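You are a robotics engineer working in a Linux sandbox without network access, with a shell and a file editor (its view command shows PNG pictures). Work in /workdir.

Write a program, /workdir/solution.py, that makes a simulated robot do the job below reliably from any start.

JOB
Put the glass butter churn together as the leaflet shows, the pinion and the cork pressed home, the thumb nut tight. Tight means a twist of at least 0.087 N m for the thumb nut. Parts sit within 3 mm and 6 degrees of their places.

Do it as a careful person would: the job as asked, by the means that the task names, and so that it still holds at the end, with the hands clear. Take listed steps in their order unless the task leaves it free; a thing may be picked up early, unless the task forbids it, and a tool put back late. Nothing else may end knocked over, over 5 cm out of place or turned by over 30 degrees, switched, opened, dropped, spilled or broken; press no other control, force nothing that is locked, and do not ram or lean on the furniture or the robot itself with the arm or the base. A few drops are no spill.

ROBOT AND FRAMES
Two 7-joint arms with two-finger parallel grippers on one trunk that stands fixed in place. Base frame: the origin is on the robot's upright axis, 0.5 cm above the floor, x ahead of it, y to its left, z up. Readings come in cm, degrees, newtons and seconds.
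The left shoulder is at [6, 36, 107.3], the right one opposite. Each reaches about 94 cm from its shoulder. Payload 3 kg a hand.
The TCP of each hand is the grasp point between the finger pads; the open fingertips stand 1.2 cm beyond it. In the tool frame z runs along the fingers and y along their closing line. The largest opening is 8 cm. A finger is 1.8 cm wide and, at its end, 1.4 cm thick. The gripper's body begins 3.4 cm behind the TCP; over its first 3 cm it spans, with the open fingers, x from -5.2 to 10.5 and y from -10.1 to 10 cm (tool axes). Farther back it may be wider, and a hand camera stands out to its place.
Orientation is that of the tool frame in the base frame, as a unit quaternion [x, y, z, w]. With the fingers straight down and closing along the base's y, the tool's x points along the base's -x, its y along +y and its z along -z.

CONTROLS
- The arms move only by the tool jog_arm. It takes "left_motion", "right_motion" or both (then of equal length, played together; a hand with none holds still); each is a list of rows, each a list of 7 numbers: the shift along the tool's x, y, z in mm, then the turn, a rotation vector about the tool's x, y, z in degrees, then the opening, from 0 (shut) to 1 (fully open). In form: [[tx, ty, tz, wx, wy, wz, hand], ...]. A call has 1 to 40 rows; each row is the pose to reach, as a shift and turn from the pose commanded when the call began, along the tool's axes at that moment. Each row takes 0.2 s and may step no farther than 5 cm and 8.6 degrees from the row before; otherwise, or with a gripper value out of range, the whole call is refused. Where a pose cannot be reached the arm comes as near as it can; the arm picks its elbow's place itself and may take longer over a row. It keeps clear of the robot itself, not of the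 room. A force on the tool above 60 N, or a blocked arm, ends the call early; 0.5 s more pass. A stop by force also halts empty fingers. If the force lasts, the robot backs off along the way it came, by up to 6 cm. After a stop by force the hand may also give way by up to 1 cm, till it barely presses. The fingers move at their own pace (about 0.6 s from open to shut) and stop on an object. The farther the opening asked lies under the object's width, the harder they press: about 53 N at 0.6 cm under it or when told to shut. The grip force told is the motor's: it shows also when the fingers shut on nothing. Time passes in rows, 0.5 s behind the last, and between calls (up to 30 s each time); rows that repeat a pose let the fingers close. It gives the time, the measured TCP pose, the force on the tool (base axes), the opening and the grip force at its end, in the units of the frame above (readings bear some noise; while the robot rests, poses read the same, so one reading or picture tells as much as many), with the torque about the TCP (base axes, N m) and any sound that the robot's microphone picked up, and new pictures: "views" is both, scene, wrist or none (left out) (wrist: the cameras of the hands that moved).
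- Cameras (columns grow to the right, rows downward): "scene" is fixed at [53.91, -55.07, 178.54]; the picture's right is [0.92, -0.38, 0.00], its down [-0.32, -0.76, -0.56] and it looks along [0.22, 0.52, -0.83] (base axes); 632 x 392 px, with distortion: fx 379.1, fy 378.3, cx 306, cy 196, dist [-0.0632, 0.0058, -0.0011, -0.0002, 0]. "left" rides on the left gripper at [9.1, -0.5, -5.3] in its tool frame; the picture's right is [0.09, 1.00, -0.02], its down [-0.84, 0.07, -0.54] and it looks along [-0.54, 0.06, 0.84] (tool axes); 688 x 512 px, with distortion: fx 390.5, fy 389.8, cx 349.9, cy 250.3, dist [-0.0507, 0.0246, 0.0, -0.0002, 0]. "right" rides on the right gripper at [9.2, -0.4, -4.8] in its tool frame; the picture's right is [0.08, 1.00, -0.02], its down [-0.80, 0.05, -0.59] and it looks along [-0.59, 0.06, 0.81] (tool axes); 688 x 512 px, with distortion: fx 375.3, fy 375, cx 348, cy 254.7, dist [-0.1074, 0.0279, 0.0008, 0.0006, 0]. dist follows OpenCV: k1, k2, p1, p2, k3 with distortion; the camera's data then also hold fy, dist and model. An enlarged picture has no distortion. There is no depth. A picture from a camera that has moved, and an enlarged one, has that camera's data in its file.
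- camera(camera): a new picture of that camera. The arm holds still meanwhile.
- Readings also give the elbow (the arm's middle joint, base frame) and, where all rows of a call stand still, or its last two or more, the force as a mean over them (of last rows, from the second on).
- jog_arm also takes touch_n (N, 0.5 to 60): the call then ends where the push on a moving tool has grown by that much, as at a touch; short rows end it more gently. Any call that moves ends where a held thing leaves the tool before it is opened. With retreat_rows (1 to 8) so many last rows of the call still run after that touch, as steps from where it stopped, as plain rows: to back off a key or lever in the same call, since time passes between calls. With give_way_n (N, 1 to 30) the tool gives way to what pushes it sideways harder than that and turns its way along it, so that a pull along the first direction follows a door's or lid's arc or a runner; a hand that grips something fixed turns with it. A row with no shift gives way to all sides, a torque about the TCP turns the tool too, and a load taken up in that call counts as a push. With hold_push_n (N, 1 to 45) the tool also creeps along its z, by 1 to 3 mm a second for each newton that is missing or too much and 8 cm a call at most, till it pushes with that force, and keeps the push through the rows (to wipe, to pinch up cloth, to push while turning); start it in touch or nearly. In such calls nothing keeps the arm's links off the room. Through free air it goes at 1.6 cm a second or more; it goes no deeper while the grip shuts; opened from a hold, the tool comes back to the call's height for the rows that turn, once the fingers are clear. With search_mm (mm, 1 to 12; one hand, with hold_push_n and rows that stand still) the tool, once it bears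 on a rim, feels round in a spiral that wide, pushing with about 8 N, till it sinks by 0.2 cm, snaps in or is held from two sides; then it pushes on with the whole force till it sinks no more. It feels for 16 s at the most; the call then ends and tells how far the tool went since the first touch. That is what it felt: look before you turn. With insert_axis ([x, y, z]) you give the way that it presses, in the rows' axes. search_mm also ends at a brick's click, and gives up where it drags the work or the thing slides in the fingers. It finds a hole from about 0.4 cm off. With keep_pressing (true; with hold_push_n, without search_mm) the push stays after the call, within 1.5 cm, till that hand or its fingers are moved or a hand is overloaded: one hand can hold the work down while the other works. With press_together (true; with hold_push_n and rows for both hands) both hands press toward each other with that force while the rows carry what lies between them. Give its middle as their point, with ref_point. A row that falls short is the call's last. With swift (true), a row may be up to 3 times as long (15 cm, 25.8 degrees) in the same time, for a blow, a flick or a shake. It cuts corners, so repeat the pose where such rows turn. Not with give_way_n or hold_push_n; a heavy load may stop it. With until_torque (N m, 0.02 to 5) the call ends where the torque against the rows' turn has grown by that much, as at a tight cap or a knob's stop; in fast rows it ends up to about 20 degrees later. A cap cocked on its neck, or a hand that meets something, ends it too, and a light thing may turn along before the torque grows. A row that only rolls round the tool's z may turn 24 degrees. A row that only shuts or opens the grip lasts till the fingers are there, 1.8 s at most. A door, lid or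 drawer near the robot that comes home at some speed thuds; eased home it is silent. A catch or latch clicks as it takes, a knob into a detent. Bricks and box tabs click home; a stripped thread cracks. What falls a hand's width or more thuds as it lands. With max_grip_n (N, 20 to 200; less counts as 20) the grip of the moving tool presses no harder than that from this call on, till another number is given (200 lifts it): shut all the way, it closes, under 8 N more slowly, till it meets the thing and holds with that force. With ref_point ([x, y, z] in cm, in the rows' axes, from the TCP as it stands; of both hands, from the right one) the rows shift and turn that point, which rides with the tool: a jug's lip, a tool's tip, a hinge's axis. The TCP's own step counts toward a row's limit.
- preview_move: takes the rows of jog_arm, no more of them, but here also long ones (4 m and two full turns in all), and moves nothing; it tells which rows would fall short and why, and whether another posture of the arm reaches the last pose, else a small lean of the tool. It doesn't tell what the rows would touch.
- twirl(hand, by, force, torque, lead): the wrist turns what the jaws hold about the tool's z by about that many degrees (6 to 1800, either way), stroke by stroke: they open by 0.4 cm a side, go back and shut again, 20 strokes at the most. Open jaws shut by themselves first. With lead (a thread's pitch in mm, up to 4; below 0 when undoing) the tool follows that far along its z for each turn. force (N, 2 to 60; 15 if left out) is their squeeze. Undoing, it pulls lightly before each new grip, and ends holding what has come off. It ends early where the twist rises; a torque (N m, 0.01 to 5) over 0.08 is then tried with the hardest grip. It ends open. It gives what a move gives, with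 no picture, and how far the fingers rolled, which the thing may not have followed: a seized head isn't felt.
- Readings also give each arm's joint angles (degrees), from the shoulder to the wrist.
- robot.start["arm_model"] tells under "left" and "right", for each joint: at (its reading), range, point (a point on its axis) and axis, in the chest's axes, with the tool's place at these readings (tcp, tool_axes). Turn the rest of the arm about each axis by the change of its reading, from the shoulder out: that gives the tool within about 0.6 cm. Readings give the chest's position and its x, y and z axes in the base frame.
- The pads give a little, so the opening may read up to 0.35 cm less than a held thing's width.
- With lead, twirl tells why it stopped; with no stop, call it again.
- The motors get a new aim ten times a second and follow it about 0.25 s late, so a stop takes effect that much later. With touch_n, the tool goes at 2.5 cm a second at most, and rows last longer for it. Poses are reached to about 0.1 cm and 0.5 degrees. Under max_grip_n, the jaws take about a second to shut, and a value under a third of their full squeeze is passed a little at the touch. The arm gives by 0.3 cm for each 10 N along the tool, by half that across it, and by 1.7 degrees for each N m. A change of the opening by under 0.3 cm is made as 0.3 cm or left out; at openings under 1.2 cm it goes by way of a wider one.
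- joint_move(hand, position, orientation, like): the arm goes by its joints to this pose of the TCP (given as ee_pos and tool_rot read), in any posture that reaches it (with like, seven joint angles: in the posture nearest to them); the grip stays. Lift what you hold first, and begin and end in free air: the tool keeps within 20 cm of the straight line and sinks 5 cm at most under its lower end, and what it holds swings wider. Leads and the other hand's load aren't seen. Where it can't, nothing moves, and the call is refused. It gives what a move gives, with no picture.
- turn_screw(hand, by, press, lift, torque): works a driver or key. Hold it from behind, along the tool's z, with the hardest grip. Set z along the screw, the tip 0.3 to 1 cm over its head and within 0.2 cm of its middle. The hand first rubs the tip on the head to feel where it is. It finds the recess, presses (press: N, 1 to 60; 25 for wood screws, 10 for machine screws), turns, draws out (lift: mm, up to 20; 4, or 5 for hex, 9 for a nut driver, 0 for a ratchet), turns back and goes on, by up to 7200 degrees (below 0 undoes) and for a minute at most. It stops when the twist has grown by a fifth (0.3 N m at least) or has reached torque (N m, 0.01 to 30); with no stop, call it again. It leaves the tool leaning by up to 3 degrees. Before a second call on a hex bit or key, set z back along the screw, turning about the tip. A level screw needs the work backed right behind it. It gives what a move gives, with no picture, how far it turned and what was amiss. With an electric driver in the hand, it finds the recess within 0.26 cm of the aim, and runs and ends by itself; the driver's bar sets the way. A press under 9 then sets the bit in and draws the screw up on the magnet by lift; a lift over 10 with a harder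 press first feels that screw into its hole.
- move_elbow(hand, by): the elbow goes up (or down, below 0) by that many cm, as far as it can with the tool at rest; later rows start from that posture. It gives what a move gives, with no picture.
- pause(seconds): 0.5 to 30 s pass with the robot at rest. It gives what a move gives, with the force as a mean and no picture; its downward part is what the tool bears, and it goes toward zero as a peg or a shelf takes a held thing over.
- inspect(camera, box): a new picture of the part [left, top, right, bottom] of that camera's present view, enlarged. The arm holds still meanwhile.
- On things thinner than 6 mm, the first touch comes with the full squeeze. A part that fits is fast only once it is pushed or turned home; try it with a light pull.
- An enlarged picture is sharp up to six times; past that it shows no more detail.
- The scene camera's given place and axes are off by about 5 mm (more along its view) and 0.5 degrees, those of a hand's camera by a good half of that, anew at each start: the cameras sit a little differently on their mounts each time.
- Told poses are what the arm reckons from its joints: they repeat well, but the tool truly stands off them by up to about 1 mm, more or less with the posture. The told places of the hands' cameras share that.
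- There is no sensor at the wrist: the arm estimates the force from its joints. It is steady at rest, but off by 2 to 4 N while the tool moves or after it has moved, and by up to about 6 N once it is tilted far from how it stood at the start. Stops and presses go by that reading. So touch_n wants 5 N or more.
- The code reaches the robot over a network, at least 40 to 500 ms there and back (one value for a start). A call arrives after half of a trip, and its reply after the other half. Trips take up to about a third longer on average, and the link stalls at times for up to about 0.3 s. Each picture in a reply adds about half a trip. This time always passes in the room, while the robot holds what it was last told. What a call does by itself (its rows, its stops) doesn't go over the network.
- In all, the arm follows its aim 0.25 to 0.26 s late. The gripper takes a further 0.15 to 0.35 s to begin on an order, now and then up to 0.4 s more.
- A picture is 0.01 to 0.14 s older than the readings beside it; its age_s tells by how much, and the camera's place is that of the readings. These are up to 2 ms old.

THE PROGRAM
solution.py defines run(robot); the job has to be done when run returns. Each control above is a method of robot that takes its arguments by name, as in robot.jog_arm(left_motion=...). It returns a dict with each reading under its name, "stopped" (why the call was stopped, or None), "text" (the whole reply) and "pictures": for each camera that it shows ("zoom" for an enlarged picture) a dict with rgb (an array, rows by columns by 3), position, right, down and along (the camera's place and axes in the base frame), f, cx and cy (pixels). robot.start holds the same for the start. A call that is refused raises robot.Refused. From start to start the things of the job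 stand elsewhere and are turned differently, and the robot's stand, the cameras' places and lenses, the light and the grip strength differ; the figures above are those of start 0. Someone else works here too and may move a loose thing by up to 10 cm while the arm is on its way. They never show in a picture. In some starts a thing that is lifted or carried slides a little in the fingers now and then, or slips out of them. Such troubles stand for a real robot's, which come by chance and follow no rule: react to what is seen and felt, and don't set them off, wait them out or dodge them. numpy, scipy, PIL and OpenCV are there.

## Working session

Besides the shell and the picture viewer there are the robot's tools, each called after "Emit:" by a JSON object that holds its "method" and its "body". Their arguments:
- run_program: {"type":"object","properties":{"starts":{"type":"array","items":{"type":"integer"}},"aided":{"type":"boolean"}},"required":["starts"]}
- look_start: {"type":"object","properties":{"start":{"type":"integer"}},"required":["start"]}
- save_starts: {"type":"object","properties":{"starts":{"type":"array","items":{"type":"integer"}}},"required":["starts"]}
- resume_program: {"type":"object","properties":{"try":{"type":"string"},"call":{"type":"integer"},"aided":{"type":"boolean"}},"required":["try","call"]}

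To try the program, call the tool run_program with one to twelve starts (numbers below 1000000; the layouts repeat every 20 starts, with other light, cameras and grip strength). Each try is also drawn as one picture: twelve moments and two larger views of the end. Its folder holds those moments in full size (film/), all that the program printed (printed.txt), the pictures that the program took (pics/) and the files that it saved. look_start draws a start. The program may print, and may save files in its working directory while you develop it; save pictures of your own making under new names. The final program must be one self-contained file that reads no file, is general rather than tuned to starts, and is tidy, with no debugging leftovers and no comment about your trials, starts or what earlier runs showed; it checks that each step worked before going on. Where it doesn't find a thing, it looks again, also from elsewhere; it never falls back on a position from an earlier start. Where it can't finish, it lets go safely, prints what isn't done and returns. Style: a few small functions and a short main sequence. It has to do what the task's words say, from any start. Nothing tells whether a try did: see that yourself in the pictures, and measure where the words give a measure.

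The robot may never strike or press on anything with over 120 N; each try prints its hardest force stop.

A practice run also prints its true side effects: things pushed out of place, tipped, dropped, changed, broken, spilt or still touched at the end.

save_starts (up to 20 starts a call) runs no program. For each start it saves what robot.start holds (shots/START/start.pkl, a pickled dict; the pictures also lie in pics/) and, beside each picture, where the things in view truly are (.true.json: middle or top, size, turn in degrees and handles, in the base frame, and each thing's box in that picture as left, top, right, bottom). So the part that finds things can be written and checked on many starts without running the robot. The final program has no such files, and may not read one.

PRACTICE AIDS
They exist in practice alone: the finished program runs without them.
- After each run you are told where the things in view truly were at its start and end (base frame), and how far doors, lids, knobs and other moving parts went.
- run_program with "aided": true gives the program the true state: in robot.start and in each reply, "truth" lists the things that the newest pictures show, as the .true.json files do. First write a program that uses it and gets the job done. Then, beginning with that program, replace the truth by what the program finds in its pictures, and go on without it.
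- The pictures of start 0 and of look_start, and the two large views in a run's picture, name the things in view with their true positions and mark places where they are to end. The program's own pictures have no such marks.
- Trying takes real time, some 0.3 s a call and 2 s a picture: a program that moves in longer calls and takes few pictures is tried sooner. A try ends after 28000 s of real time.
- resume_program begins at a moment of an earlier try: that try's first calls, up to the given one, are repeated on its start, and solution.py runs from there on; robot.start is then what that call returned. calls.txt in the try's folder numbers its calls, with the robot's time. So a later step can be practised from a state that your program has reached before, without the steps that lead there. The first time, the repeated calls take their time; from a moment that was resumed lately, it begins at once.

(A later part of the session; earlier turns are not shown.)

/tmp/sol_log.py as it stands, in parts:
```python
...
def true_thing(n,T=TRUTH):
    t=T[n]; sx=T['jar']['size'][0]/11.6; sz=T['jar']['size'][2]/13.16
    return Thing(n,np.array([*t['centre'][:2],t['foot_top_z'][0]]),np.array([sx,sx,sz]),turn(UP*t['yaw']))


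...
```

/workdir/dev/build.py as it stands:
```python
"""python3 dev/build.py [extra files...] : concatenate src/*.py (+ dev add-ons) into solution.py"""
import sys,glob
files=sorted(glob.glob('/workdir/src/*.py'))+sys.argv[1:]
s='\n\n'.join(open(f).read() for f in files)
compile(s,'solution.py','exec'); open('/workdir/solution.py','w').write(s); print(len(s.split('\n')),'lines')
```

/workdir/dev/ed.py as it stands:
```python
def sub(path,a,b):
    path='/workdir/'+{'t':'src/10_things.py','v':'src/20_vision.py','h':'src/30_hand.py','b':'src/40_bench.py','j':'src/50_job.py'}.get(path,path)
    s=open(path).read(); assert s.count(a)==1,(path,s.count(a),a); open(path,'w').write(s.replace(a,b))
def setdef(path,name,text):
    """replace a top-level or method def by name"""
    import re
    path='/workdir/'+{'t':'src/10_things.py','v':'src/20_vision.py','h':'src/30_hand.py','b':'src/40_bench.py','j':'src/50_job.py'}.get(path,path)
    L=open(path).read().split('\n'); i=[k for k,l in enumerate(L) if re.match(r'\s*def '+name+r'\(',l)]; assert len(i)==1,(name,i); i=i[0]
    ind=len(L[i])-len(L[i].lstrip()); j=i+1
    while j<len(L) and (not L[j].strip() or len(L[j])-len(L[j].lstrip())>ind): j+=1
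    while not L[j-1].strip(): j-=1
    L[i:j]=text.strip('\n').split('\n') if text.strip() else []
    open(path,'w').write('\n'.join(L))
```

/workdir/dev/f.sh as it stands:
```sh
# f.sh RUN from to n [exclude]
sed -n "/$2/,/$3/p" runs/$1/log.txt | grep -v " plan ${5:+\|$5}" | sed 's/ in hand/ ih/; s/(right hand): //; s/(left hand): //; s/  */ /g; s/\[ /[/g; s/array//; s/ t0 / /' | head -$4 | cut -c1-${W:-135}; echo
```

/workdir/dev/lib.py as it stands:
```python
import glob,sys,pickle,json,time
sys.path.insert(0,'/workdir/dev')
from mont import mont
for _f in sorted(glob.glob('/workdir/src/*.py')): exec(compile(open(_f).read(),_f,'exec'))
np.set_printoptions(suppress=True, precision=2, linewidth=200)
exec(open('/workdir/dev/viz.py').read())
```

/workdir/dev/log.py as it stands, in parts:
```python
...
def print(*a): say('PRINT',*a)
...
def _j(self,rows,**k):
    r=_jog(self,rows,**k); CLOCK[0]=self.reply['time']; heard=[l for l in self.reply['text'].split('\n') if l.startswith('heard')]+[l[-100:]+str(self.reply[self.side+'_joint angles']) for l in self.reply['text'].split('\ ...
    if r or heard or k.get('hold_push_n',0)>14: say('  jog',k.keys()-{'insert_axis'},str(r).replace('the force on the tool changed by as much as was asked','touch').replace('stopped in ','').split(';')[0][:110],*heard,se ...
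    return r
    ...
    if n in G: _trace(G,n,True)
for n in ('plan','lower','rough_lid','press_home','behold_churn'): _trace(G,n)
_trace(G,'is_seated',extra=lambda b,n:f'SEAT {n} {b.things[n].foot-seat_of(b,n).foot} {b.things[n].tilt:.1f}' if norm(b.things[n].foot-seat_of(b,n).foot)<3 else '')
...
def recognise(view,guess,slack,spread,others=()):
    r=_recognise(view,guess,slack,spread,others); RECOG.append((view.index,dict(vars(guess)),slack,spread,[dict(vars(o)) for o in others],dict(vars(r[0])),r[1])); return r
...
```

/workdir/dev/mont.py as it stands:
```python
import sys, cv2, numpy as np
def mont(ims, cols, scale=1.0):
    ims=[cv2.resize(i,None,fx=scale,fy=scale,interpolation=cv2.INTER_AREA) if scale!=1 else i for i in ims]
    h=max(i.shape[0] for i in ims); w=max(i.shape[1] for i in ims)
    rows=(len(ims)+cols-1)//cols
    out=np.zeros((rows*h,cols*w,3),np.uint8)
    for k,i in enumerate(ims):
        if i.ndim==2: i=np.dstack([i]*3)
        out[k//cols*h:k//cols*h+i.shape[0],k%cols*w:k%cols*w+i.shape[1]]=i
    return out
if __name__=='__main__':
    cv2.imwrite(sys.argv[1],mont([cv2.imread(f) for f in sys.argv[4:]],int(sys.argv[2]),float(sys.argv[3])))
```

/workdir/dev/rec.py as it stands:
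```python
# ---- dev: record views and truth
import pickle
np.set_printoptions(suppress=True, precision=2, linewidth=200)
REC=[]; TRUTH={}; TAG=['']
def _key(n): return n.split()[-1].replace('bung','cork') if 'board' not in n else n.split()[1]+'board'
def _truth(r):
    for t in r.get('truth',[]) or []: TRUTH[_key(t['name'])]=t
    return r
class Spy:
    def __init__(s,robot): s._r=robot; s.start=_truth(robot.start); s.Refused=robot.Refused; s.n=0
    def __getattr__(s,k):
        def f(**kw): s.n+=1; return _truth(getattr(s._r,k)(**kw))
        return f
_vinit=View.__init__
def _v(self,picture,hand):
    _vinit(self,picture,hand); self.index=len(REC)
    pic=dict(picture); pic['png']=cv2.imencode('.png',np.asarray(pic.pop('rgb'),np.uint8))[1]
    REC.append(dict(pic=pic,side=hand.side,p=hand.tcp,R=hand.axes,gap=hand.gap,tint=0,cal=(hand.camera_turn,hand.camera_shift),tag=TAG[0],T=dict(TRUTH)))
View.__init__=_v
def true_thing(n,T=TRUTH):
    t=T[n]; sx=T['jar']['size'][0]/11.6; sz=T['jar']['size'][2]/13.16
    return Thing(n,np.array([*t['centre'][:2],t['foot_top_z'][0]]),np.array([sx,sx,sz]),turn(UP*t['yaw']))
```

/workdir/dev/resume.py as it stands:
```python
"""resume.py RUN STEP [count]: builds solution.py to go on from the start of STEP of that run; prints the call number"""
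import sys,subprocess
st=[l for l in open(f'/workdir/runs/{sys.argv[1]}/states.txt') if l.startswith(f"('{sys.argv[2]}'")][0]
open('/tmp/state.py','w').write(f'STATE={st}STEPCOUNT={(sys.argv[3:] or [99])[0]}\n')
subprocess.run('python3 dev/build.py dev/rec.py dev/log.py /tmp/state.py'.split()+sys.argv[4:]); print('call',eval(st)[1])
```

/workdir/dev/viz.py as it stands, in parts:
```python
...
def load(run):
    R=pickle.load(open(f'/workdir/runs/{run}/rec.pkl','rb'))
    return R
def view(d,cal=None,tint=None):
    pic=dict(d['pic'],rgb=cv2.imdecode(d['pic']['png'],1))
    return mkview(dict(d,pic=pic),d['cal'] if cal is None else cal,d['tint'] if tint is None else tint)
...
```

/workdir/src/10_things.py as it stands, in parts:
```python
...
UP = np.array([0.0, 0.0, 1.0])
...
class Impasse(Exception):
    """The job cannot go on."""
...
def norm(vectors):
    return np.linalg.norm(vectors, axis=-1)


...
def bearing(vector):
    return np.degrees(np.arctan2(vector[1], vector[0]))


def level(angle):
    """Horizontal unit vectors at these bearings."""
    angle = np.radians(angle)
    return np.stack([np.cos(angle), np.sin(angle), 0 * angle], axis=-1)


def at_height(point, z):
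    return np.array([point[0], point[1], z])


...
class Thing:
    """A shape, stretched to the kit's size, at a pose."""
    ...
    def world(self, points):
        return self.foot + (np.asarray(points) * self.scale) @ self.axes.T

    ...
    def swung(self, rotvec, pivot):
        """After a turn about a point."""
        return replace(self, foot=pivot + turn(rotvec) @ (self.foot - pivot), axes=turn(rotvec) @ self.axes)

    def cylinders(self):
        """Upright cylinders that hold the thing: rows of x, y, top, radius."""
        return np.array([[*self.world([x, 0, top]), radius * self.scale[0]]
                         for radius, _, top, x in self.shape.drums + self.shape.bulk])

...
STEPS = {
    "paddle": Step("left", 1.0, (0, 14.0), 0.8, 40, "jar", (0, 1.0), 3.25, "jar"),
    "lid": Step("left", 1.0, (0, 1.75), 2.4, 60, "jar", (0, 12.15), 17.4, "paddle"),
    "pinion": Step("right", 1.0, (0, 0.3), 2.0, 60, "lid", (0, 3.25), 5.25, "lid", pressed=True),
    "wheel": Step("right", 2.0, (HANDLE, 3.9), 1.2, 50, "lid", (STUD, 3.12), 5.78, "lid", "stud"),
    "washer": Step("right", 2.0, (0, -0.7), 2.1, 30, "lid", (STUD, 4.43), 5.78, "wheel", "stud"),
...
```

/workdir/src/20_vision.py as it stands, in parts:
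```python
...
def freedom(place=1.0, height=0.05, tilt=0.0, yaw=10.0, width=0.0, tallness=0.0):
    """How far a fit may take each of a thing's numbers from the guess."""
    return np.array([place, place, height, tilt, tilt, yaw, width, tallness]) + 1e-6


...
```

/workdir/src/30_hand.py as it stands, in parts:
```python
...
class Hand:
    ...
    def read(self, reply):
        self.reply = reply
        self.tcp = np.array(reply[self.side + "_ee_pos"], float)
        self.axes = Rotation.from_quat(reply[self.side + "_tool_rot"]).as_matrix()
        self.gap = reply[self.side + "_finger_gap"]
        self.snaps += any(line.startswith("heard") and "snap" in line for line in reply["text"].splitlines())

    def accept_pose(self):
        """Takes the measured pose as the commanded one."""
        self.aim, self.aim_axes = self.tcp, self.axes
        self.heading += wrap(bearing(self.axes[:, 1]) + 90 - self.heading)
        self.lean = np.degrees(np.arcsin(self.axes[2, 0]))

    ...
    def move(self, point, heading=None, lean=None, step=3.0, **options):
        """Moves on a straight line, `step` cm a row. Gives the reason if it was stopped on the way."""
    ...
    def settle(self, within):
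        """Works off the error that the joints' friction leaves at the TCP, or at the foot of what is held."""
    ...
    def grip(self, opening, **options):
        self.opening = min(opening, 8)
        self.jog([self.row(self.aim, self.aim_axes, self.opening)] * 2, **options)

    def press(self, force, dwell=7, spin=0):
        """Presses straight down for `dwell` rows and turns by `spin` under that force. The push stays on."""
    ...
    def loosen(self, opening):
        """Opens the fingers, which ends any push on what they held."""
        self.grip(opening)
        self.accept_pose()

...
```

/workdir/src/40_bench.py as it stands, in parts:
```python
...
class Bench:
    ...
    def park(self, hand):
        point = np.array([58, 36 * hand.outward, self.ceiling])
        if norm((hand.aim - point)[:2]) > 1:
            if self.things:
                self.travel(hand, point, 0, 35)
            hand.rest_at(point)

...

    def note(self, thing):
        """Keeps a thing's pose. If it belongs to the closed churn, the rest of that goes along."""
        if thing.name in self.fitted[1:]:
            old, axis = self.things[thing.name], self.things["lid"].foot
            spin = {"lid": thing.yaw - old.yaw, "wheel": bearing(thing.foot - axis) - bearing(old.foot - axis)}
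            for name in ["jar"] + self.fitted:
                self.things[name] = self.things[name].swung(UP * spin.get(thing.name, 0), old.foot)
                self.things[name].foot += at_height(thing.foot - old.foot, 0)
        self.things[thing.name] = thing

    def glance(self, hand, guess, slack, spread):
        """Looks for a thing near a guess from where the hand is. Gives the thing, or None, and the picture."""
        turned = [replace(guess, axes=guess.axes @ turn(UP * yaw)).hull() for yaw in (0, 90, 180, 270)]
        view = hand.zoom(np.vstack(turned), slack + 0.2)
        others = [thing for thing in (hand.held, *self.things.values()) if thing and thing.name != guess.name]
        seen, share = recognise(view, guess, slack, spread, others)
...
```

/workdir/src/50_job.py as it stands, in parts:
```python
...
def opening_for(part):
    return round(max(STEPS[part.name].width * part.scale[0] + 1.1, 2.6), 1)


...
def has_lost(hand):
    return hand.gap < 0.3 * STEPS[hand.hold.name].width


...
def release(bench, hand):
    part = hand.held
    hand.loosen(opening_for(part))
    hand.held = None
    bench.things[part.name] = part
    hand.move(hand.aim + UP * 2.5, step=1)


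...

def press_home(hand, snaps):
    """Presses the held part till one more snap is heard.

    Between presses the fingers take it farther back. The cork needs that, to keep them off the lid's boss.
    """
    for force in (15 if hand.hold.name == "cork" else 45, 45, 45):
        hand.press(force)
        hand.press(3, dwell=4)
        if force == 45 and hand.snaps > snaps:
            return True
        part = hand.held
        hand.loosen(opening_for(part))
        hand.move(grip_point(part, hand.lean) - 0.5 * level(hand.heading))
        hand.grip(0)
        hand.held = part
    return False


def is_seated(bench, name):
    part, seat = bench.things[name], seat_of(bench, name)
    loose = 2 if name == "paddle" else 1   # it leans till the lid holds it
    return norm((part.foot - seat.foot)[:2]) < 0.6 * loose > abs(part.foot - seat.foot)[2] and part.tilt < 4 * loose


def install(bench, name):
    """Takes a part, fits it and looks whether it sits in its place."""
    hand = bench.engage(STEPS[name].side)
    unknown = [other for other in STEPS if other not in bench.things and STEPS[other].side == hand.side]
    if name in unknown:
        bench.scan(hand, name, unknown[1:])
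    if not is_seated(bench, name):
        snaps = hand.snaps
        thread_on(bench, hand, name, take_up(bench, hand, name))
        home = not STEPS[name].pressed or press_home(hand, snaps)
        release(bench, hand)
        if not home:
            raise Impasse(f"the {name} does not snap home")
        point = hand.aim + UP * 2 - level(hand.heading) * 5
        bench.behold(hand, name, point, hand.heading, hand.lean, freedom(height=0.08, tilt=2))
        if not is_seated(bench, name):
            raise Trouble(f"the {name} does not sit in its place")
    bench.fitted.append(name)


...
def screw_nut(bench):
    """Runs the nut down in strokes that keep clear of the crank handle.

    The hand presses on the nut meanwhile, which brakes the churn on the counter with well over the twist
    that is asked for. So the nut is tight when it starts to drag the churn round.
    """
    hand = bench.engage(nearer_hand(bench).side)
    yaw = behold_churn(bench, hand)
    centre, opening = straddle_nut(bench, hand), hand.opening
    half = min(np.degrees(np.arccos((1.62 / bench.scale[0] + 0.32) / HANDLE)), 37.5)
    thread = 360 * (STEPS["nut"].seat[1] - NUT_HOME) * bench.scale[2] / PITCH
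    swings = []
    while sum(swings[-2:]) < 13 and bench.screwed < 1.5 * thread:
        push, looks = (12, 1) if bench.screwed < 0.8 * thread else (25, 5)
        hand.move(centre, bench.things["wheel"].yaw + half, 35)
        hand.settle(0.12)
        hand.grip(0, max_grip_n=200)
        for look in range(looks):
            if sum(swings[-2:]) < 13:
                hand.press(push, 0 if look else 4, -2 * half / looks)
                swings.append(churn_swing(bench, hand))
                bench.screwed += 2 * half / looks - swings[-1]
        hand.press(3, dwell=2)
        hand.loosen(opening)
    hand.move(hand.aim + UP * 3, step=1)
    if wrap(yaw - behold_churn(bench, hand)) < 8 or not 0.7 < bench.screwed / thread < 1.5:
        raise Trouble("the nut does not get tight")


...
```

View /tmp/a.png

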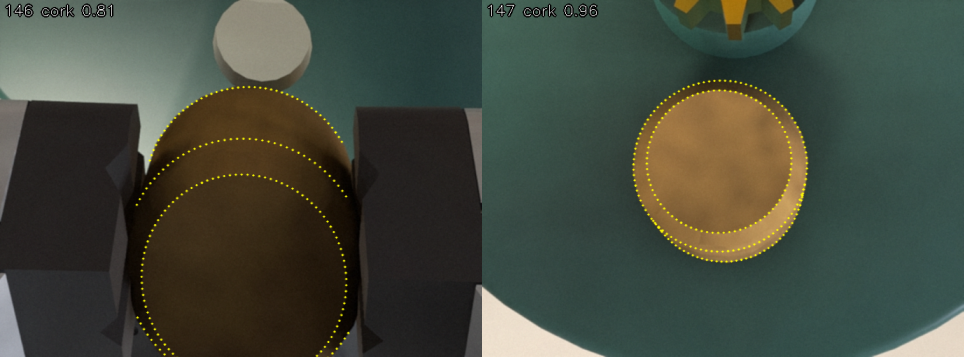

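```bash
cd /workdir && sed -n '/install *cork/,/recover/p' runs/029_start63/log.txt | cut -c1-260; grep -n "behold_churn\| plan " runs/029_start63/log.txt | tr -s ' ' | head -24| cut -c1-60 | tr '\n' ';'; echo; W=170 bash dev/f.sh 029_start68 "thread_on *lid" "recover" 22;  W=170 bash dev/f.sh 029_start61 "thread_on *nut" "screw_nut" 16
```

```text
 826 #611 > install  cork
 829 #613  rest_at  [ 58.02  36.01 108.22] [-110.9, 42.7, 112.3, 142.1, -71.9, 37.3, -131.6] None
 829 #613  is_seated False 
 829 #613  plan 1.70 47 23.35 -16.31 
 829 #613  plan 1.70 47 23.35 -16.31 
 829 #613  > pick   cork 23.35 47
 838 #616   glance cork[79.09 -4.42 84.66] y0 t0.2 ERR[ 0.09 -0.02  0.16] y-14 t0 v153 (cork q0.95)
 840 #618   glance cork[79.1  -4.46 84.64] y-0 t0.2 ERR[ 0.1  -0.06  0.14] y-14 t0 v154 (cork q0.92)
 840 #618   examine cork[79.1  -4.43 84.67] y0 t0.5 ERR[ 0.1  -0.03  0.17] y-14 t0 
 843 #620   settle 0.07 0
 846 #623   check_hold  cork[79.02 -4.39 87.09] y-0 t0.4 ERR[ 0.12 -0.09  0.09] y-14 t0 q0.94 v[155] gap 1.76 in hand [-1.72 -0.04  1.67]
 846 #623  > thread_on   cork -16.31
 850 #625     jog set() None far as the arm can: row 9 (row 9: the arm would meet the other arm; short by 0.9 cm and 1.0 degrees)[21.2, 61.2, 55.8, 55.8, -94.6, 77.3, -91.0] [ 70.36  18.35 104.8 ] fz -1.4 gap 1.76
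 851 #626     jog set() None far as the arm can: row 1 (row 1: the arm would meet the other arm; short by 2.0 cm and 0.0 degrees)[21.2, 61.2, 55.8, 55.9, -94.6, 77.3, -91.0] [ 70.33  18.36 104.81] fz -1.8 gap 1.76
 851 #626   PRINT trouble: the right hand did not arrive: out of reach
 851 #626 > recover  
 868 #635 > install  cork
 868 #635  is_seated False 
 868 #635  plan 1.70 47 23.39 -16.31 
 868 #635  plan 1.70 47 23.39 -16.31 
 868 #635  > pick   cork 23.39 47
 874 #638   glance cork[79.05 -4.44 84.62] y0 t0.2 ERR[ 0.05 -0.04  0.12] y-15 t0 v156 (cork q0.95)
 876 #640   glance cork[79.05 -4.44 84.62] y0 t0.3 ERR[ 0.05 -0.04  0.12] y-15 t0 v157 (cork q0.93)
 876 #640   examine cork[79.05 -4.44 84.62] y0 t0.2 ERR[ 0.05 -0.04  0.12] y-15 t0 
 880 #644   settle 0.07 2
 883 #647   check_hold  cork[79.02 -4.42 87.13] y0 t0.1 ERR[ 0.02 -0.02  0.13] y-15 t0 q0.94 v[158] gap 1.76 in hand [-1.69 -0.07  1.53]
 883 #647  > thread_on   cork -16.31
 888 #649     jog set() None far as the arm can: row 9 (row 9: the arm would meet the other arm; short by 1.1 cm and 2.0 degrees)[20.5, 61.4, 56.4, 56.5, -95.2, 77.0, -91.1] [ 70.54  18.13 104.53] fz -2.2 gap 1.76
 889 #650     jog set() None far as the arm can: row 1 (row 1: the arm would meet the other arm; short by 1.8 cm and 0.0 degrees)[20.6, 61.4, 56.3, 56.5, -95.2, 77.0, -91.0] [ 70.45  18.21 104.42] fz -0.5 gap 1.76
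 889 #650   PRINT trouble: the right hand did not arrive: out of reach
 889 #650 > recover  
 907 #662 > install  cork
 907 #662  is_seated False 
 907 #662  plan 1.70 47 23.38 -16.31 
 907 #662  plan 1.70 47 23.38 -16.31 
 907 #662  > pick   cork 23.38 47
 913 #665   glance cork[79.02 -4.44 84.67] y0 t0.2 ERR[ 0.02 -0.04  0.17] y-14 t0 v159 (cork q0.95)
 914 #667   glance cork[79.05 -4.46 84.6 ] y0 t0.3 ERR[ 0.05 -0.06  0.1 ] y-14 t0 v160 (cork q0.91)
 914 #667   examine cork[79.06 -4.47 84.59] y0 t1.1 ERR[ 0.06 -0.07  0.09] y-14 t0 
 919 #671   settle 0.07 2
 922 #674   check_hold  cork[78.97 -4.37 87.12] y0 t0.2 ERR[ 0.07 -0.07  0.12] y-14 t0 q0.91 v[161] gap 1.76 in hand [-1.59 -0.07  1.56]
 922 #674  > thread_on   cork -16.31
 927 #676     jog set() None far as the arm can: row 9 (row 9: the arm would meet the other arm; short by 1.1 cm and 2.0 degrees)[20.6, 61.1, 56.1, 56.9, -94.9, 77.0, -90.5] [ 70.21  18.3  104.48] fz -1.0 gap 1.76
 928 #677     jog set() None far as the arm can: row 1 (row 1: the arm would meet the other arm; short by 1.8 cm and 0.0 degrees)[20.7, 61.2, 56.0, 56.8, -94.9, 77.0, -90.6] [ 70.3   18.26 104.39] fz -0.6 gap 1.76
 928 #677   PRINT trouble: the right hand did not arrive: out of reach
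 928 #677 > recover  
 946 #687 > install  cork
 946 #687  is_seated False 
 946 #687  plan 1.70 47 23.35 -16.31 
 946 #687  plan 1.70 47 23.35 -16.31 
 946 #687  > pick   cork 23.35 47
 951 #690   glance cork[79.12 -4.46 84.66] y1 t0.2 ERR[ 0.12 -0.06  0.16] y-13 t0 v162 (cork q0.95)
 953 #692   glance cork[79.13 -4.5  84.65] y1 t0.2 ERR[ 0.13 -0.1   0.15] y-13 t0 v163 (cork q0.92)
 953 #692   examine cork[79.13 -4.48 84.65] y1 t0.8 ERR[ 0.13 -0.08  0.15] y-13 t0 
 957 #695   settle 0.07 1
 960 #698   check_hold  cork[79.08 -4.44 87.07] y1 t0.2 ERR[ 0.08 -0.04  0.07] y-13 t0 q0.94 v[164] gap 1.76 in hand [-1.63 -0.01  1.56]
 960 #698  > thread_on   cork -16.31
 964 #700     jog set() None far as the arm can: row 9 (row 9: the arm would meet the other arm; short by 1.2 cm and 2.0 degrees)[20.2, 61.2, 56.4, 57.2, -95.0, 76.8, -90.9] [ 70.37  18.17 104.36] fz -1.6 gap 1.76
 965 #701     jog set() None far as the arm can: row 1 (row 1: the arm would meet the other arm; short by 1.8 cm and 0.0 degrees)[20.2, 61.2, 56.3, 57.2, -95.0, 76.7, -90.9] [ 70.38  18.18 104.25] fz -1.9 gap 1.76
 965 #701   PRINT trouble: the right hand did not arrive: out of reach
 965 #701 > recover  
 983 #711 > install  cork
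 983 #711  is_seated False 
 983 #711  plan 1.70 47 23.26 -16.31 
 983 #711  plan 1.70 47 23.26 -16.31 
 983 #711  > pick   cork 23.26 47
 990 #714   glance cork[79.13 -4.52 84.65] y0 t0.1 ERR[ 0.03 -0.02  0.15] y-14 t0 v165 (cork q0.96)
 992 #716   glance cork[79.16 -4.53 84.64] y0 t0.3 ERR[ 0.06 -0.03  0.14] y-14 t0 v166 (cork q0.90)
 992 #716   examine cork[79.16 -4.53 84.6 ] y0 t0.8 ERR[ 0.06 -0.03  0.1 ] y-14 t0 
 996 #719   settle 0.07 1
 999 #722   check_hold  cork[79.14 -4.54 87.12] y0 t0.2 ERR[ 0.04 -0.04  0.12] y-14 t0 q0.92 v[167] gap 1.76 in hand [-1.63 -0.05  1.56]
 999 #722  > thread_on   cork -16.31
1004 #724     jog set() None far as the arm can: row 9 (row 9: the arm would meet the other arm; short by 1.1 cm and 2.0 degrees)[20.4, 60.9, 55.8, 57.2, -94.9, 76.5, -90.7] [ 70.46  18.15 104.49] fz -0.3 gap 1.76
1005 #725     jog set() None far as the arm can: row 1 (row 1: the arm would meet the other arm; short by 1.8 cm and 0.0 degrees)[20.5, 60.9, 55.7, 57.2, -94.9, 76.5, -90.6] [ 70.34  18.25 104.37] fz -1.1 gap 1.76
1005 #725   PRINT trouble: the right hand did not arrive: out of reach
1005 #725 > recover  
1023 #736 > install  cork
1023 #736  is_seated False 
1023 #736  plan 1.70 47 23.28 -16.31 
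1023 #736  plan 1.70 47 23.28 -16.31 
1023 #736  > pick   cork 23.28 47
1028 #739   glance cork[79.14 -4.52 84.67] y0 t0.2 ERR[ 0.04 -0.02  0.17] y-13 t0 v168 (cork q0.97)
1030 #741   glance cork[79.17 -4.54 84.66] y0 t0.2 ERR[ 0.07 -0.04  0.16] y-13 t0 v169 (cork q0.90)
1030 #741   examine cork[79.17 -4.54 84.61] y0 t0.8 ERR[ 0.07 -0.04  0.11] y-13 t0 
1034 #744   settle 0.07 1
1036 #747   check_hold  cork[79.16 -4.51 87.13] y0 t0.2 ERR[ 0.06 -0.01  0.13] y-14 t0 q0.94 v[170] gap 1.76 in hand [-1.57 -0.05  1.58]
1036 #747  > thread_on   cork -16.31
1041 #749     jog set() None far as the arm can: row 9 (row 9: the arm would meet the other arm; short by 0.9 cm and 1.0 degrees)[21.0, 60.7, 55.1, 56.5, -93.7, 76.4, -90.9] [ 70.37  18.29 104.6 ] fz -0.4 gap 1.76
1042 #750     jog set() None far as the arm can: row 1 (row 1: the arm would meet the other arm; short by 2.0 cm and 0.0 degrees)[20.9, 60.7, 55.1, 56.5, -93.6, 76.3, -90.9] [ 70.37  18.27 104.6 ] fz -0.4 gap 1.76
1042 #750   PRINT trouble: the right hand did not arrive: out of reach
1042 #750 > recover  
1058 #759 > install  cork
1058 #759  is_seated False 
1058 #759  plan 1.70 47 23.24 -16.31 
1058 #759  plan 1.70 47 23.24 -16.31 
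1058 #759  > pick   cork 23.24 47
1064 #762   glance cork[79.15 -4.54 84.66] y0 t0.1 ERR[0.05 0.06 0.16] y-13 t0 v171 (cork q0.95)
1065 #764   glance cork[79.16 -4.58 84.65] y0 t0.1 ERR[0.06 0.02 0.15] y-13 t0 v172 (cork q0.91)
1065 #764   examine cork[79.17 -4.58 84.67] y0 t1.2 ERR[0.07 0.02 0.17] y-13 t0 
1068 #766   settle 0.07 0
1071 #769   check_hold  cork[79.1  -4.51 87.13] y0 t0.7 ERR[ 0.1  -0.01  0.13] y-13 t1 q0.96 v[173] gap 1.76 in hand [-1.7  -0.04  1.61]
1071 #769  > thread_on   cork -16.31
1075 #771     jog set() None far as the arm can: row 9 (row 9: the arm would meet the other arm; short by 0.9 cm and 1.0 degrees)[21.1, 61.3, 55.9, 55.8, -94.7, 77.2, -91.1] [ 70.46  18.31 104.73] fz -0.1 gap 1.76
1076 #772     jog set() None far as the arm can: row 1 (row 1: the arm would meet the other arm; short by 2.0 cm and 0.0 degrees)[21.1, 61.3, 55.9, 55.9, -94.7, 77.2, -91.0] [ 70.38  18.33 104.71] fz 0.5 gap 1.76
1076 #772   PRINT trouble: the right hand did not arrive: out of reach
1076 #772 PRINT Stopped, because the right hand did not arrive: out of reach. Not done: cork.
1080 #773   jog {'touch_n'} None far as the arm can: row 5 (row 5: the arm would meet the other arm; short by 0.5 cm and 0.0 degrees)[61.9, 52.2, -27.2, 59.9, -26.0, 50.8, -103.4] [ 70.41  18.34 103.92] fz -2.0 gap 1.76
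1081 #774   jog {'touch_n'} None far as the arm can: row 2 (row 2: the arm would meet the other arm; short by 0.5 cm and 0.0 degrees)[61.9, 52.2, -27.2, 59.9, -26.0, 50.8, -103.4] [ 70.41  18.34 103.93] fz -2.0 gap 1.76
1082 #775   jog {'touch_n'} None far as the arm can: row 2 (row 2: the arm would meet the other arm; short by 0.5 cm and 0.0 degrees)[61.9, 52.2, -27.2, 59.9, -26.0, 50.8, -103.4] [ 70.41  18.34 103.93] fz -2.0 gap 1.76
1083 #776   jog {'touch_n'} None far as the arm can: row 2 (row 2: the arm would meet the other arm; short by 0.5 cm and 0.0 degrees)[61.9, 52.2, -27.2, 59.9, -26.0, 50.8, -103.4] [ 70.41  18.34 103.93] fz -1.8 gap 1.76
1084 #777   jog {'touch_n'} None far as the arm can: row 2 (row 2: the arm would meet the other arm; short by 0.5 cm and 0.0 degrees)[61.9, 52.2, -27.2, 59.9, -26.0, 50.8, -103.4] [ 70.41  18.34 103.93] fz -2.0 gap 1.76
1084 #777 lower 18.34 
1086 #778   jog set() None heard: thud [ 70.41  18.34 103.93] fz -2.0 gap 2.96
1092 #782 rest_at  [ 57.95 -36.03 108.26] [-110.8, 43.2, 112.3, 142.2, -72.5, 37.6, -131.2] None
1092 #783 FINAL pad 0.1/+0.0/0 lid 0.1/+0.1/0 pin 0.0/-0.0/0 whe 0.1/+0.0/0 was 0.1/+0.0/0 nut 0.0/+0.1/0 cor 9.2/-13.4/91
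1092 #783 END cpu 50 pics 174
22: 34 #32 plan 0.00 35 2.86 -16.01 ;23: 34 #32 plan 0.00 35 2.86 -16.01 ;41: 73 #63 plan 0.38 35 -26.44 19.02 ;42: 73 #63 plan 18.69 35 68.56 -35.98 ;44: 73 #63 plan 0.18 0 -46.44 123.56 ;55: 104 #82 plan 0.38 35 -26.54 19.02 ;56: 104 #82 plan 0.37 35 -31.54 19.02 ;81: 151 #120 plan 0.04 35 23.14 31.66 ;82: 151 #120 plan 0.04 35 23.14 31.66 ;102: 192 #148 plan 0.45 47 17.23 35.07 ;103: 192 #148 plan 68.22 47 -57.77 75.07 ;105: 192 #148 plan 0.07 0 -132.77 42.23 ;117: 230 #172 plan 0.45 47 17.20 35.07 ;118: 230 #172 plan 0.51 47 22.20 30.07 ;136: 263 #200 plan 0.91 41 11.47 5.09 ;137: 263 #200 plan 0.91 41 11.47 5.09 ;156: 304 #232 plan 0.58 47 12.19 10.08 ;157: 304 #232 plan 0.58 47 12.19 10.08 ;177: 357 #273 behold_churn -0.64 ;387: 826 #611 behold_churn -22.25 ;391: 829 #613 plan 1.70 47 23.35 -16.31 ;392: 829 #613 plan 1.70 47 23.35 -16.31 ;411: 868 #635 plan 1.70 47 23.39 -16.31 ;412: 868 #635 plan 1.70 47 23.39 -16.31 ;
 136 #113 > thread_on lid -23.42
 141 #117 glance paddle[75.19 -1.79 92.39] y-17 t4.9 ERR[-0.51 0.21 0.29] y-180 t6 v48 (paddle q0.79)
 141 #117 find_entry [76.45 -2.2 107.93] ('q0.79 v[48]', ([75. , -1.8 , 108.26]))
 143 #119 check_hold lid[76.62 -2.09 108.55] y19 t0.6 ERR[0.02 0.11 -0.05] y0 q0.89 v[49] gap 2.59 ih [-1.8 0.01 2.48]
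 148 #124 settle 0.035 3
 154 #127 jog {'touch_n'} row 5 touch [75.84 -1.84 107.21] fz 1.4 gap 2.59
 155 #128 jog {'touch_n'} row 4 touch [75.83 -1.85 107.19] fz -0.7 gap 2.59
 155 #128 lower 1.05 
 159 #131 glance paddle[75.07 -1.72 92.38] y-16 t3.9 ERR[-0.43 0.08 0.08] y-179 t3 v50 (paddle q0.86)
 159 #131 find_entry [76.11 -1.88 107.94] ('q0.86 v[50]', ([75.1 , -1.8 , 108.26]))
 161 #133 check_hold lid[76.25 -1.85 108.46] y19 t1.2 ERR[0.05 0.05 0.06] y0 t1 q0.87 v[51] gap 2.59 ih [-1.8 0.06 2.55]
 168 #141 settle 0.035 6
 174 #144 jog {'touch_n'} row 5 touch [75.92 -1.72 107.23] fz 0.6 gap 2.59
 176 #145 jog {'touch_n'} row 4 touch [75.91 -1.76 107.23] fz -1.0 gap 2.59
 176 #145 lower 1.04 
 180 #148 glance paddle[75.16 -1.77 92.38] y-16 t3.8 ERR[-0.34 0.03 0.08] y180 t3 v52 (paddle q0.82)
 180 #148 find_entry [76.19 -1.78 107.95] ('q0.82 v[52]', ([75.1 , -1.9 , 108.26]))
 182 #150 check_hold lid[76.17 -1.88 108.58] y19 t0.7 ERR[-0.03 0.12 -0.02] y0 t1 q0.87 v[53] gap 2.59 ih [-1.77 0.02 2.52]
 184 #153 settle 0.035 1
 191 #156 jog {'touch_n'} row 6 touch [75.86 -1.81 107.23] fz 2.0 gap 2.59
 192 #157 jog {'touch_n'} row 4 touch [75.85 -1.82 107.23] fz 0.3 gap 2.59
 192 #157 lower 1.07 

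 291 #247 > thread_on nut 20.14
 297 #251 glance wheel[77.05 -9.89 112.89] y14 t1.3 ERR[-0.05 0.01 -0.01] y0 v70 (wheel q0.90)
 297 #252 find_entry [77. -9.96 115.64] ('q1.00 v[71]', ([76.99, -9.93, 115.65]))
 300 #255 check_hold nut[77.05 -9.92 120.35] y32 t0.4 ERR[0.05 -0.02 0.25] y80 t1 q0.90 v[72] gap 2.41 ih [-0.92 0.02 1.4 ]
 306 #261 settle 0.035 4
 308 #262 jog {'touch_n'} row 5 touch [76.86 -9.96 117.29] fz 0.4 gap 2.41
 309 #263 jog {'touch_n'} row 3 touch [76.85 -9.98 117.29] fz 0.5 gap 2.41
 309 #263 lower 0.33 
 313 #267 glance nut[76.75 -10.02 115.65] y32 t4.1 ERR[-0.05 -0.02 0.25] y80 v73 (nut q0.99)
 313 #267 is_seated False SEAT nut [-0.32 -0.12 0.36] 4.1
 313 #267 PRINT trouble: the nut does not sit in its place
 313 #267 > recover 
 316 #269 rest_at [57.99 -35.96 121.43] [-106.2, 54.0, 124.9, 130.7, -63.7, 60.3, -138.3] None
 316 #269 > install nut
 316 #269 is_seated False SEAT nut [-0.32 -0.12 0.36] 4.1
 316 #269 > pick nut 20.16 35
```

```bash
cd /workdir && grep -B4 -A14 "no longer" runs/029_start68/log.txt | tr -s ' ' | cut -c1-130 | grep -v jog; python3 - <<'E'
exec(open('dev/lib.py').read())
for run in sorted(glob.glob('runs/029*'))+sorted(glob.glob('runs/026*')):
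    run=run[5:]; R=load(run); G=pickle.load(open(f'runs/{run}/recog.pkl','rb'))
    for i,g,slack,spread,others,res,q in G:
        if g['name']=='paddle' and R[i]['gap']<3 and others[0]['name']=='lid' and others[0]['foot'][2]>g['foot'][2]+10:
            v=view(R[i]); O=[Thing(**o) for o in others]; jar=[o for o in O if o.name=='jar'][0]
            s,q2=recognise(v,jar,1.0,freedom(height=.04),[o for o in O if o.name!='jar']+[Thing(**res)])
            t=true_thing('jar',R[i]['T'])
            print(run,i,'old',(jar.foot-t.foot)[:2],'fit',(s.world([0,0,13])-t.foot)[:2],round(q2,2),'pad',(Thing(**res).world([0,0,1.2])-t.foot)[:2])
E
```

```text
1029 #793 glance wheel[ 79.94 -0.77 106.3 ] y-3 t2.1 ERR[-0.16 -0.07 -0.1 ] y0 t0 v196 (wheel q0.60)
1029 #793 churn_swing -0.58 screwed 2545 tw 0.29 gap 2.56
1030 #795 glance v197 (wheel q0.24) true [80.0, -0.7, 109.5] t0
1030 #795 PRINT trouble: the nut is no longer between the fingers
1030 #795 > recover 
1039 #800 rest_at [ 57.96 -35.96 116.53] [-112.2, 47.7, 122.3, 136.5, -63.1, 48.9, -137.9] None
1039 #800 > screw_nut 
1046 #802 glance pinion[ 75.38 0.18 106.42] y27 t0.2 ERR[ 0.08 -0.02 0.02] y0 t0 v198 (pinion q0.97)
1048 #804 glance wheel[ 80.06 -0.76 106.37] y-3 t1.0 ERR[-0.04 -0.06 -0.03] y-0 t0 v199 (wheel q0.79)
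1048 #804 behold_churn -14.32 
1053 #809 glance wheel[ 80.05 -0.76 106.31] y-3 t1.0 ERR[-0.05 -0.06 -0.09] y-0 t0 v200 (wheel q0.90)
1059 #813 settle 0.07 2
1064 #817 glance wheel[ 79.87 -0.65 106.31] y-4 t0.8 ERR[-0.13 -0.05 -0.09] y-0 t0 v201 (wheel q0.78)
1064 #817 churn_swing 1.10 screwed 2561 tw 0.27 gap 2.56
1066 #819 glance wheel[ 79.86 -0.61 106.33] y-19 t0.8 ERR[-0.04 -0.01 -0.07] y0 t0 v202 (wheel q0.75)
1066 #819 churn_swing 14.56 screwed 2575 tw 0.37 gap 2.56
029_start56 37 old [-0.1  -0.14] fit [ 0.08 -0.13] 0.52 pad [-0.16 -0.1 ]
029_start61 34 old [ 0.19 -0.15] fit [-0.21  0.02] 0.54 pad [ 0.09 -0.03]
029_start62 33 old [ 0.1  -0.19] fit [-0.1   0.06] 0.39 pad [ 0.26 -0.03]
029_start63 30 old [0.13 0.11] fit [0.19 0.18] 0.53 pad [0.09 0.15]
029_start65 33 old [0.14 0.03] fit [-0.22  0.17] 0.53 pad [0.18 0.18]
029_start68 48 old [0.85 0.01] fit [-0.14  0.28] 0.65 pad [ 0.29 -0.02]
029_start68 50 old [0.75 0.01] fit [-0.19  0.26] 0.64 pad [0.04 0.06]
029_start68 52 old [0.75 0.11] fit [-0.12  0.31] 0.53 pad [0.14 0.13]
029_start68 54 old [0.65 0.01] fit [-0.27  0.23] 0.58 pad [-0.02  0.03]
029_start68 56 old [0.65 0.11] fit [-0.2   0.32] 0.58 pad [0.1  0.14]
029_start68 61 old [0.65 0.11] fit [-0.15  0.34] 0.65 pad [0.19 0.31]
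029_start68 63 old [0.55 0.11] fit [-0.25  0.33] 0.67 pad [0.06 0.13]
029_start68 65 old [0.55 0.11] fit [0.93 0.17] 0.22 pad [0.12 0.12]
029_start68 67 old [0.55 0.11] fit [0.82 0.46] 0.25 pad [0.11 0.14]
029_start68 69 old [0.45 0.11] fit [0.21 0.04] 0.4 pad [0.12 0.08]
029_start70 30 old [ 0.06 -0.1 ] fit [-0.1 -0.1] 0.59 pad [0.35 0.31]
029_start73 31 old [0.11 0.05] fit [0.12 0.06] 0.56 pad [0.1  0.09]
026_start52 27 old [ 0.03 -0.09] fit [-0.22  0.09] 0.53 pad [ 0.04 -0.06]
026_start53 52 old [ 0.14 -0.16] fit [-0.29 -0.04] 0.43 pad [-0.14 -0.06]
026_start54 36 old [-0.02  0.07] fit [-0.33  0.12] 0.47 pad [0.11 0.3 ]
026_start55 42 old [0.1  0.07] fit [0.1  0.05] 0.61 pad [-0.02  0.14]
```

```bash
cd /workdir && python3 - <<'E'
exec(open('dev/ed.py').read())
setdef('b','note','''
    def note(self, thing):
        """Keeps a thing's pose. If it is fitted, the rest of the churn is turned and shifted to suit it."""
        if thing.name in self.fitted:
            base, off = self.things[STEPS[thing.name].base], STEPS[thing.name].seat[0] * self.scale[0]
            spin = (thing.yaw - self.things["lid"].yaw if thing.name == "lid"
                    else bearing((thing.foot - base.foot) * off) - base.yaw if off else 0)
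            shift = at_height(thing.foot - base.foot - level(base.yaw + spin) * off, 0)
            if thing.name == "paddle":   # it has some play
                shift *= 1 - 0.2 / max(norm(shift), 0.2)
            for name in ["jar"] + self.fitted:
                self.things[name] = self.things[name].swung(UP * spin, base.foot)
                self.things[name].foot += shift
        self.things[thing.name] = thing
''')
sub('b','np.array([58, 36 * hand.outward, self.ceiling])','np.array([57, 6 + 42 * hand.outward, self.ceiling])')
sub('j','1.5 * thread:','2 * thread:')
sub('j','not 0.7 < bench.screwed / thread < 1.5','not 0.65 < bench.screwed / thread < 2')
setdef('j','press_home','''
def press_home(bench, hand, snaps):
    """Starts the held part in its seat, and presses on its top with the fingertips till one more snap is heard."""
    hand.press(15)
    hand.press(3, dwell=3)
    part = hand.held
    release(bench, hand)
    hand.grip(1.0)
    top = at_height(part.foot, part.cylinders()[:, 2].max()) - hand.aim_axes @ [-0.8, 0, 1.15]
    for _ in range(3):
        hand.move(at_height(top, hand.aim[2]))
        hand.settle(0.05)
        hand.move(top - UP * 0.5, step=0.4, touch_n=7)
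        hand.press(45)
        hand.press(3, dwell=4)
        hand.accept_pose()
        hand.move(top + UP * 1.5, step=1)
        if hand.snaps > snaps:
            return
    raise Impasse(f"the {part.name} does not snap home")
''')
sub('j','''        home = not STEPS[name].pressed or press_home(hand, snaps)
        release(bench, hand)
        if not home:
            raise Impasse(f"the {name} does not snap home")
''','''        if STEPS[name].pressed:
            press_home(bench, hand, snaps)
        else:
            release(bench, hand)
''')
sub('j','part.tilt < 4 * loose','part.tilt < 6 * loose')
sub('dev/log.py',"'fz',self.reply[self.side+'_wrist_force'][2]","'f',self.reply[self.side+'_wrist_force']")
sub('dev/log.py',"l[-100:]+str(self.reply[self.side+'_joint angles'])","l[-70:]")
E
for r in 56 73 62; do python3 dev/resume.py 029_start$r cork 1; done; python3 dev/resume.py 029_start56 cork 1
```

```text
1333 lines
call 579
1333 lines
call 536
1333 lines
call 533
1333 lines
call 579
```

Emit:
{"method": "resume_program", "body": {"try": "029_start56", "call": 579, "aided": true}}

```text
start 56: the program ran to its end; ended at 826 s after 57 calls; force stops 0; side effects: none; picture: runs/030_start56/film.png
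truly, at the start (base frame, cm): butter churn jar middle [67.9, -10.8, 101.8], turned -161.0 degrees; churn paddle middle [73.3, 20.7, 104.7], turned -81.0 degrees; churn lid middle [65.8, 8.5, 99.0], turned -146.0 degrees; crank wheel middle [68.8, -34.2, 100.4], turned 159.0 degrees; steel washer middle [73.1, -42.5, 97.1], turned 9.0 degrees; cork bung middle [70.4, -24.2, 97.3], turned 9.0 degrees; brass pinion middle [62.1, -25.6, 96.8], turned 168.0 degrees; thumb nut middle [64.0, -45.4, 96.8], turned 84.0 degrees; churn lid board middle [70.0, 13.9, 96.6], turned -101.0 degrees; churn gear board middle [67.0, -34.5, 95.9], turned -81.0 degrees
truly, at the end (base frame, cm): butter churn jar middle [70.6, -10.0, 101.8], turned -173.0 degrees; churn paddle middle [70.7, -10.0, 104.7], turned -121.0 degrees; churn lid middle [70.8, -10.0, 111.0], turned 4.0 degrees; crank wheel middle [75.0, -9.7, 114.7], turned 2.0 degrees; steel washer middle [74.9, -9.7, 112.8], turned 30.0 degrees; cork bung middle [68.1, -10.1, 110.5], turned -101.0 degrees; brass pinion middle [70.7, -10.0, 112.3], turned 167.0 degrees; thumb nut middle [75.0, -9.7, 114.0], turned 81.0 degrees; churn lid board middle [70.0, 13.9, 96.6], turned -101.0 degrees; churn gear board middle [67.0, -34.5, 95.9], turned -81.0 degrees; apple ring middle [85.1, -29.3, 95.1], turned -7.0 degrees; breakfast bowl middle [92.2, 4.6, 98.7], turned -7.0 degrees; apple ring middle [84.7, -37.2, 95.2], turned -7.0 degrees; lettuce heart middle [94.7, 36.0, 97.5], turned -7.0 degrees; larder cupboard drawer middle [84.2, -28.3, 81.0], slid to 0.0 (shut 0.0, open 62.7); lettuce heart middle [95.6, 44.6, 97.7], turned -7.0 degrees
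truly, parts that move: fruit dryer heat dial turns from 0 (shut) to 210 (open) degrees: 0 at the start, 0 to 0 on the way, 0 at the end; linen unit top drawer slides from 0 (shut) to 627 (open) mm: 0 at the start, 0 to 0 on the way, 0 at the end; larder cupboard drawer slides from 0 (shut) to 627 (open) mm: 0 at the start, 0 to 0 on the way, 0 at the end; kitchen scale tare button slides from 0 (shut) to 2 (open) mm: -0 at the start, -0 to -0 on the way, -0 at the end; fruit dryer bottom tray slides from 0 (shut) to 180 (open) mm: 0 at the start, 0 to 0 on the way, 0 at the end; fruit dryer middle tray slides from 0 (shut) to 180 (open) mm: 0 at the start, 0 to 0 on the way, 0 at the end; fruit dryer top tray slides from 0 (shut) to 180 (open) mm: 0 at the start, 0 to 0 on the way, 0 at the end
CRASH Impasse('the cork does not snap home')
```

```bash
cd /workdir && W=170 bash dev/f.sh 030_start56 "lower" "END" 30
```

```text
 790 #608 lower 0.63 
 792 #609 jog {'hold_push_n'} None [64.98 -9.74 111.81] f [2.0, -3.4, 15.0] gap 1.98
 801 #618 settle 0.05 4
 803 #619 jog {'touch_n'} row 4 touch [64.93 -9.67 113.38] f [-1.3, -1.9, 1.1] gap 0.98
 805 #620 jog {'hold_push_n'} None [64.85 -9.25 112.05] f [-6.5, 0.8, 41.7] gap 0.96
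 810 #625 settle 0.05 2
 814 #627 jog {'hold_push_n'} None [64.79 -9.31 111.92] f [-3.4, -0.9, 45.5] gap 0.96
 819 #631 settle 0.05 1
 823 #633 jog {'hold_push_n'} None [64.9 -9.65 110.75] f [-1.2, -4.4, 42.1] gap 1.0
 826 #635 CRASH Impasse('the cork does not snap home') ['run', '_resume', 'perform', 'perform', 'install', 'press_home']
 826 #636 FINAL pad 0.1/-0.1/0 lid 0.2/+0.1/0 pin 0.1/-0.1/0 whe 0.0/+0.1/0 was 0.1/+0.1/0 nut 0.0/+0.1/0 cor 0.2/-0.1/105
 826 #636 END cpu 1 pics 6
```

```bash
cd /workdir && python3 - <<'E'
exec(open('dev/ed.py').read())
setdef('j','press_home','''
def press_home(hand, snaps):
    """Presses the held part till one more snap is heard. The fingers may slide down it, so they take it anew."""
    for _ in range(3):
        hand.press(45)
        hand.press(3, dwell=4)
        if hand.snaps > snaps:
            return
        part = hand.held
        hand.loosen(opening_for(part))
        hand.move(hand.aim + 0.3 * UP - 0.15 * level(hand.heading))
        hand.grip(0)
        hand.held = part
        if has_lost(hand):
            break
    raise Impasse(f"the {hand.hold.name} does not snap home")
''')
sub('j','''            press_home(bench, hand, snaps)
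        else:
            release(bench, hand)
''','''            press_home(hand, snaps)
        release(bench, hand)
''')
E
python3 dev/resume.py 029_start56 cork 1
```

```text
1328 lines
call 579
```

Emit:
{"method": "resume_program", "body": {"try": "029_start56", "call": 579, "aided": true}}

```text
start 56: the program ran to its end; ended at 804 s after 35 calls; force stops 0; side effects: none; picture: runs/031_start56/film.png
truly, at the start (base frame, cm): butter churn jar middle [67.9, -10.8, 101.8], turned -161.0 degrees; churn paddle middle [73.3, 20.7, 104.7], turned -81.0 degrees; churn lid middle [65.8, 8.5, 99.0], turned -146.0 degrees; crank wheel middle [68.8, -34.2, 100.4], turned 159.0 degrees; steel washer middle [73.1, -42.5, 97.1], turned 9.0 degrees; cork bung middle [70.4, -24.2, 97.3], turned 9.0 degrees; brass pinion middle [62.1, -25.6, 96.8], turned 168.0 degrees; thumb nut middle [64.0, -45.4, 96.8], turned 84.0 degrees; churn lid board middle [70.0, 13.9, 96.6], turned -101.0 degrees; churn gear board middle [67.0, -34.5, 95.9], turned -81.0 degrees
truly, at the end (base frame, cm): butter churn jar middle [67.8, -10.0, 101.8], turned -172.0 degrees; churn paddle middle [67.8, -10.0, 104.7], turned -120.0 degrees; churn lid middle [67.8, -9.9, 111.0], turned -4.0 degrees; crank wheel middle [72.1, -10.1, 114.7], turned -2.0 degrees; cork bung middle [64.9, -9.7, 110.1], turned -28.0 degrees; brass pinion middle [67.8, -10.0, 112.3], turned 168.0 degrees; churn gear board middle [67.0, -34.5, 95.9], turned -81.0 degrees; churn lid board middle [70.0, 13.9, 96.6], turned -101.0 degrees; apple ring middle [84.7, -37.2, 95.2], turned -7.0 degrees; apple ring middle [84.3, -45.0, 95.1], turned -7.0 degrees; apple ring middle [85.1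, -29.3, 95.1], turned -7.0 degrees; lettuce heart middle [94.7, 36.0, 97.5], turned -7.0 degrees; lettuce heart middle [95.6, 44.6, 97.7], turned -7.0 degrees; fruit dryer heat dial middle [96.0, -39.0, 98.0], turned to 0.0 degrees (shut 0.0, open 210.0)
truly, parts that move: fruit dryer heat dial turns from 0 (shut) to 210 (open) degrees: 0 at the start, 0 to 0 on the way, 0 at the end; larder cupboard drawer slides from 0 (shut) to 627 (open) mm: 0 at the start, 0 to 0 on the way, 0 at the end; fruit dryer top tray slides from 0 (shut) to 180 (open) mm: 0 at the start, 0 to 0 on the way, 0 at the end; fruit dryer middle tray slides from 0 (shut) to 180 (open) mm: 0 at the start, 0 to 0 on the way, 0 at the end; fruit dryer bottom tray slides from 0 (shut) to 180 (open) mm: 0 at the start, 0 to 0 on the way, 0 at the end
```

```bash
cd /workdir && W=170 bash dev/f.sh 031_start56 "lower" "END" 30; python3 dev/resume.py 029_start73 cork 1
```

```text
 788 #605 lower 0.67 
 790 #606 jog {'hold_push_n'} None heard: snap [65.02 -9.73 111.24] f [3.9, -5.7, 45.1] gap 1.98
 792 #607 press_home 
 795 #611 glance cork[64.9 -9.72 109.09] y-37 t0.7 ERR[0. -0.02 0.19] y-9 t1 v6 (cork q0.98)
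 795 #611 is_seated True SEAT cork [0.01 0.15 0.07] 0.7
 798 #613 rest_at [56.98 -36. 119.93] [-107.0, 56.3, 124.8, 133.8, -66.0, 60.4, -136.8] None
 798 #614 FINAL pad 0.0/+0.0/0 lid 0.1/+0.1/0 pin 0.1/-0.1/0 whe 0.1/+0.1/0 was 0.1/+0.1/0 nut 0.0/+0.1/0 cor 0.0/+0.0/1
 798 #614 END cpu 2 pics 7

1328 lines
call 536
```

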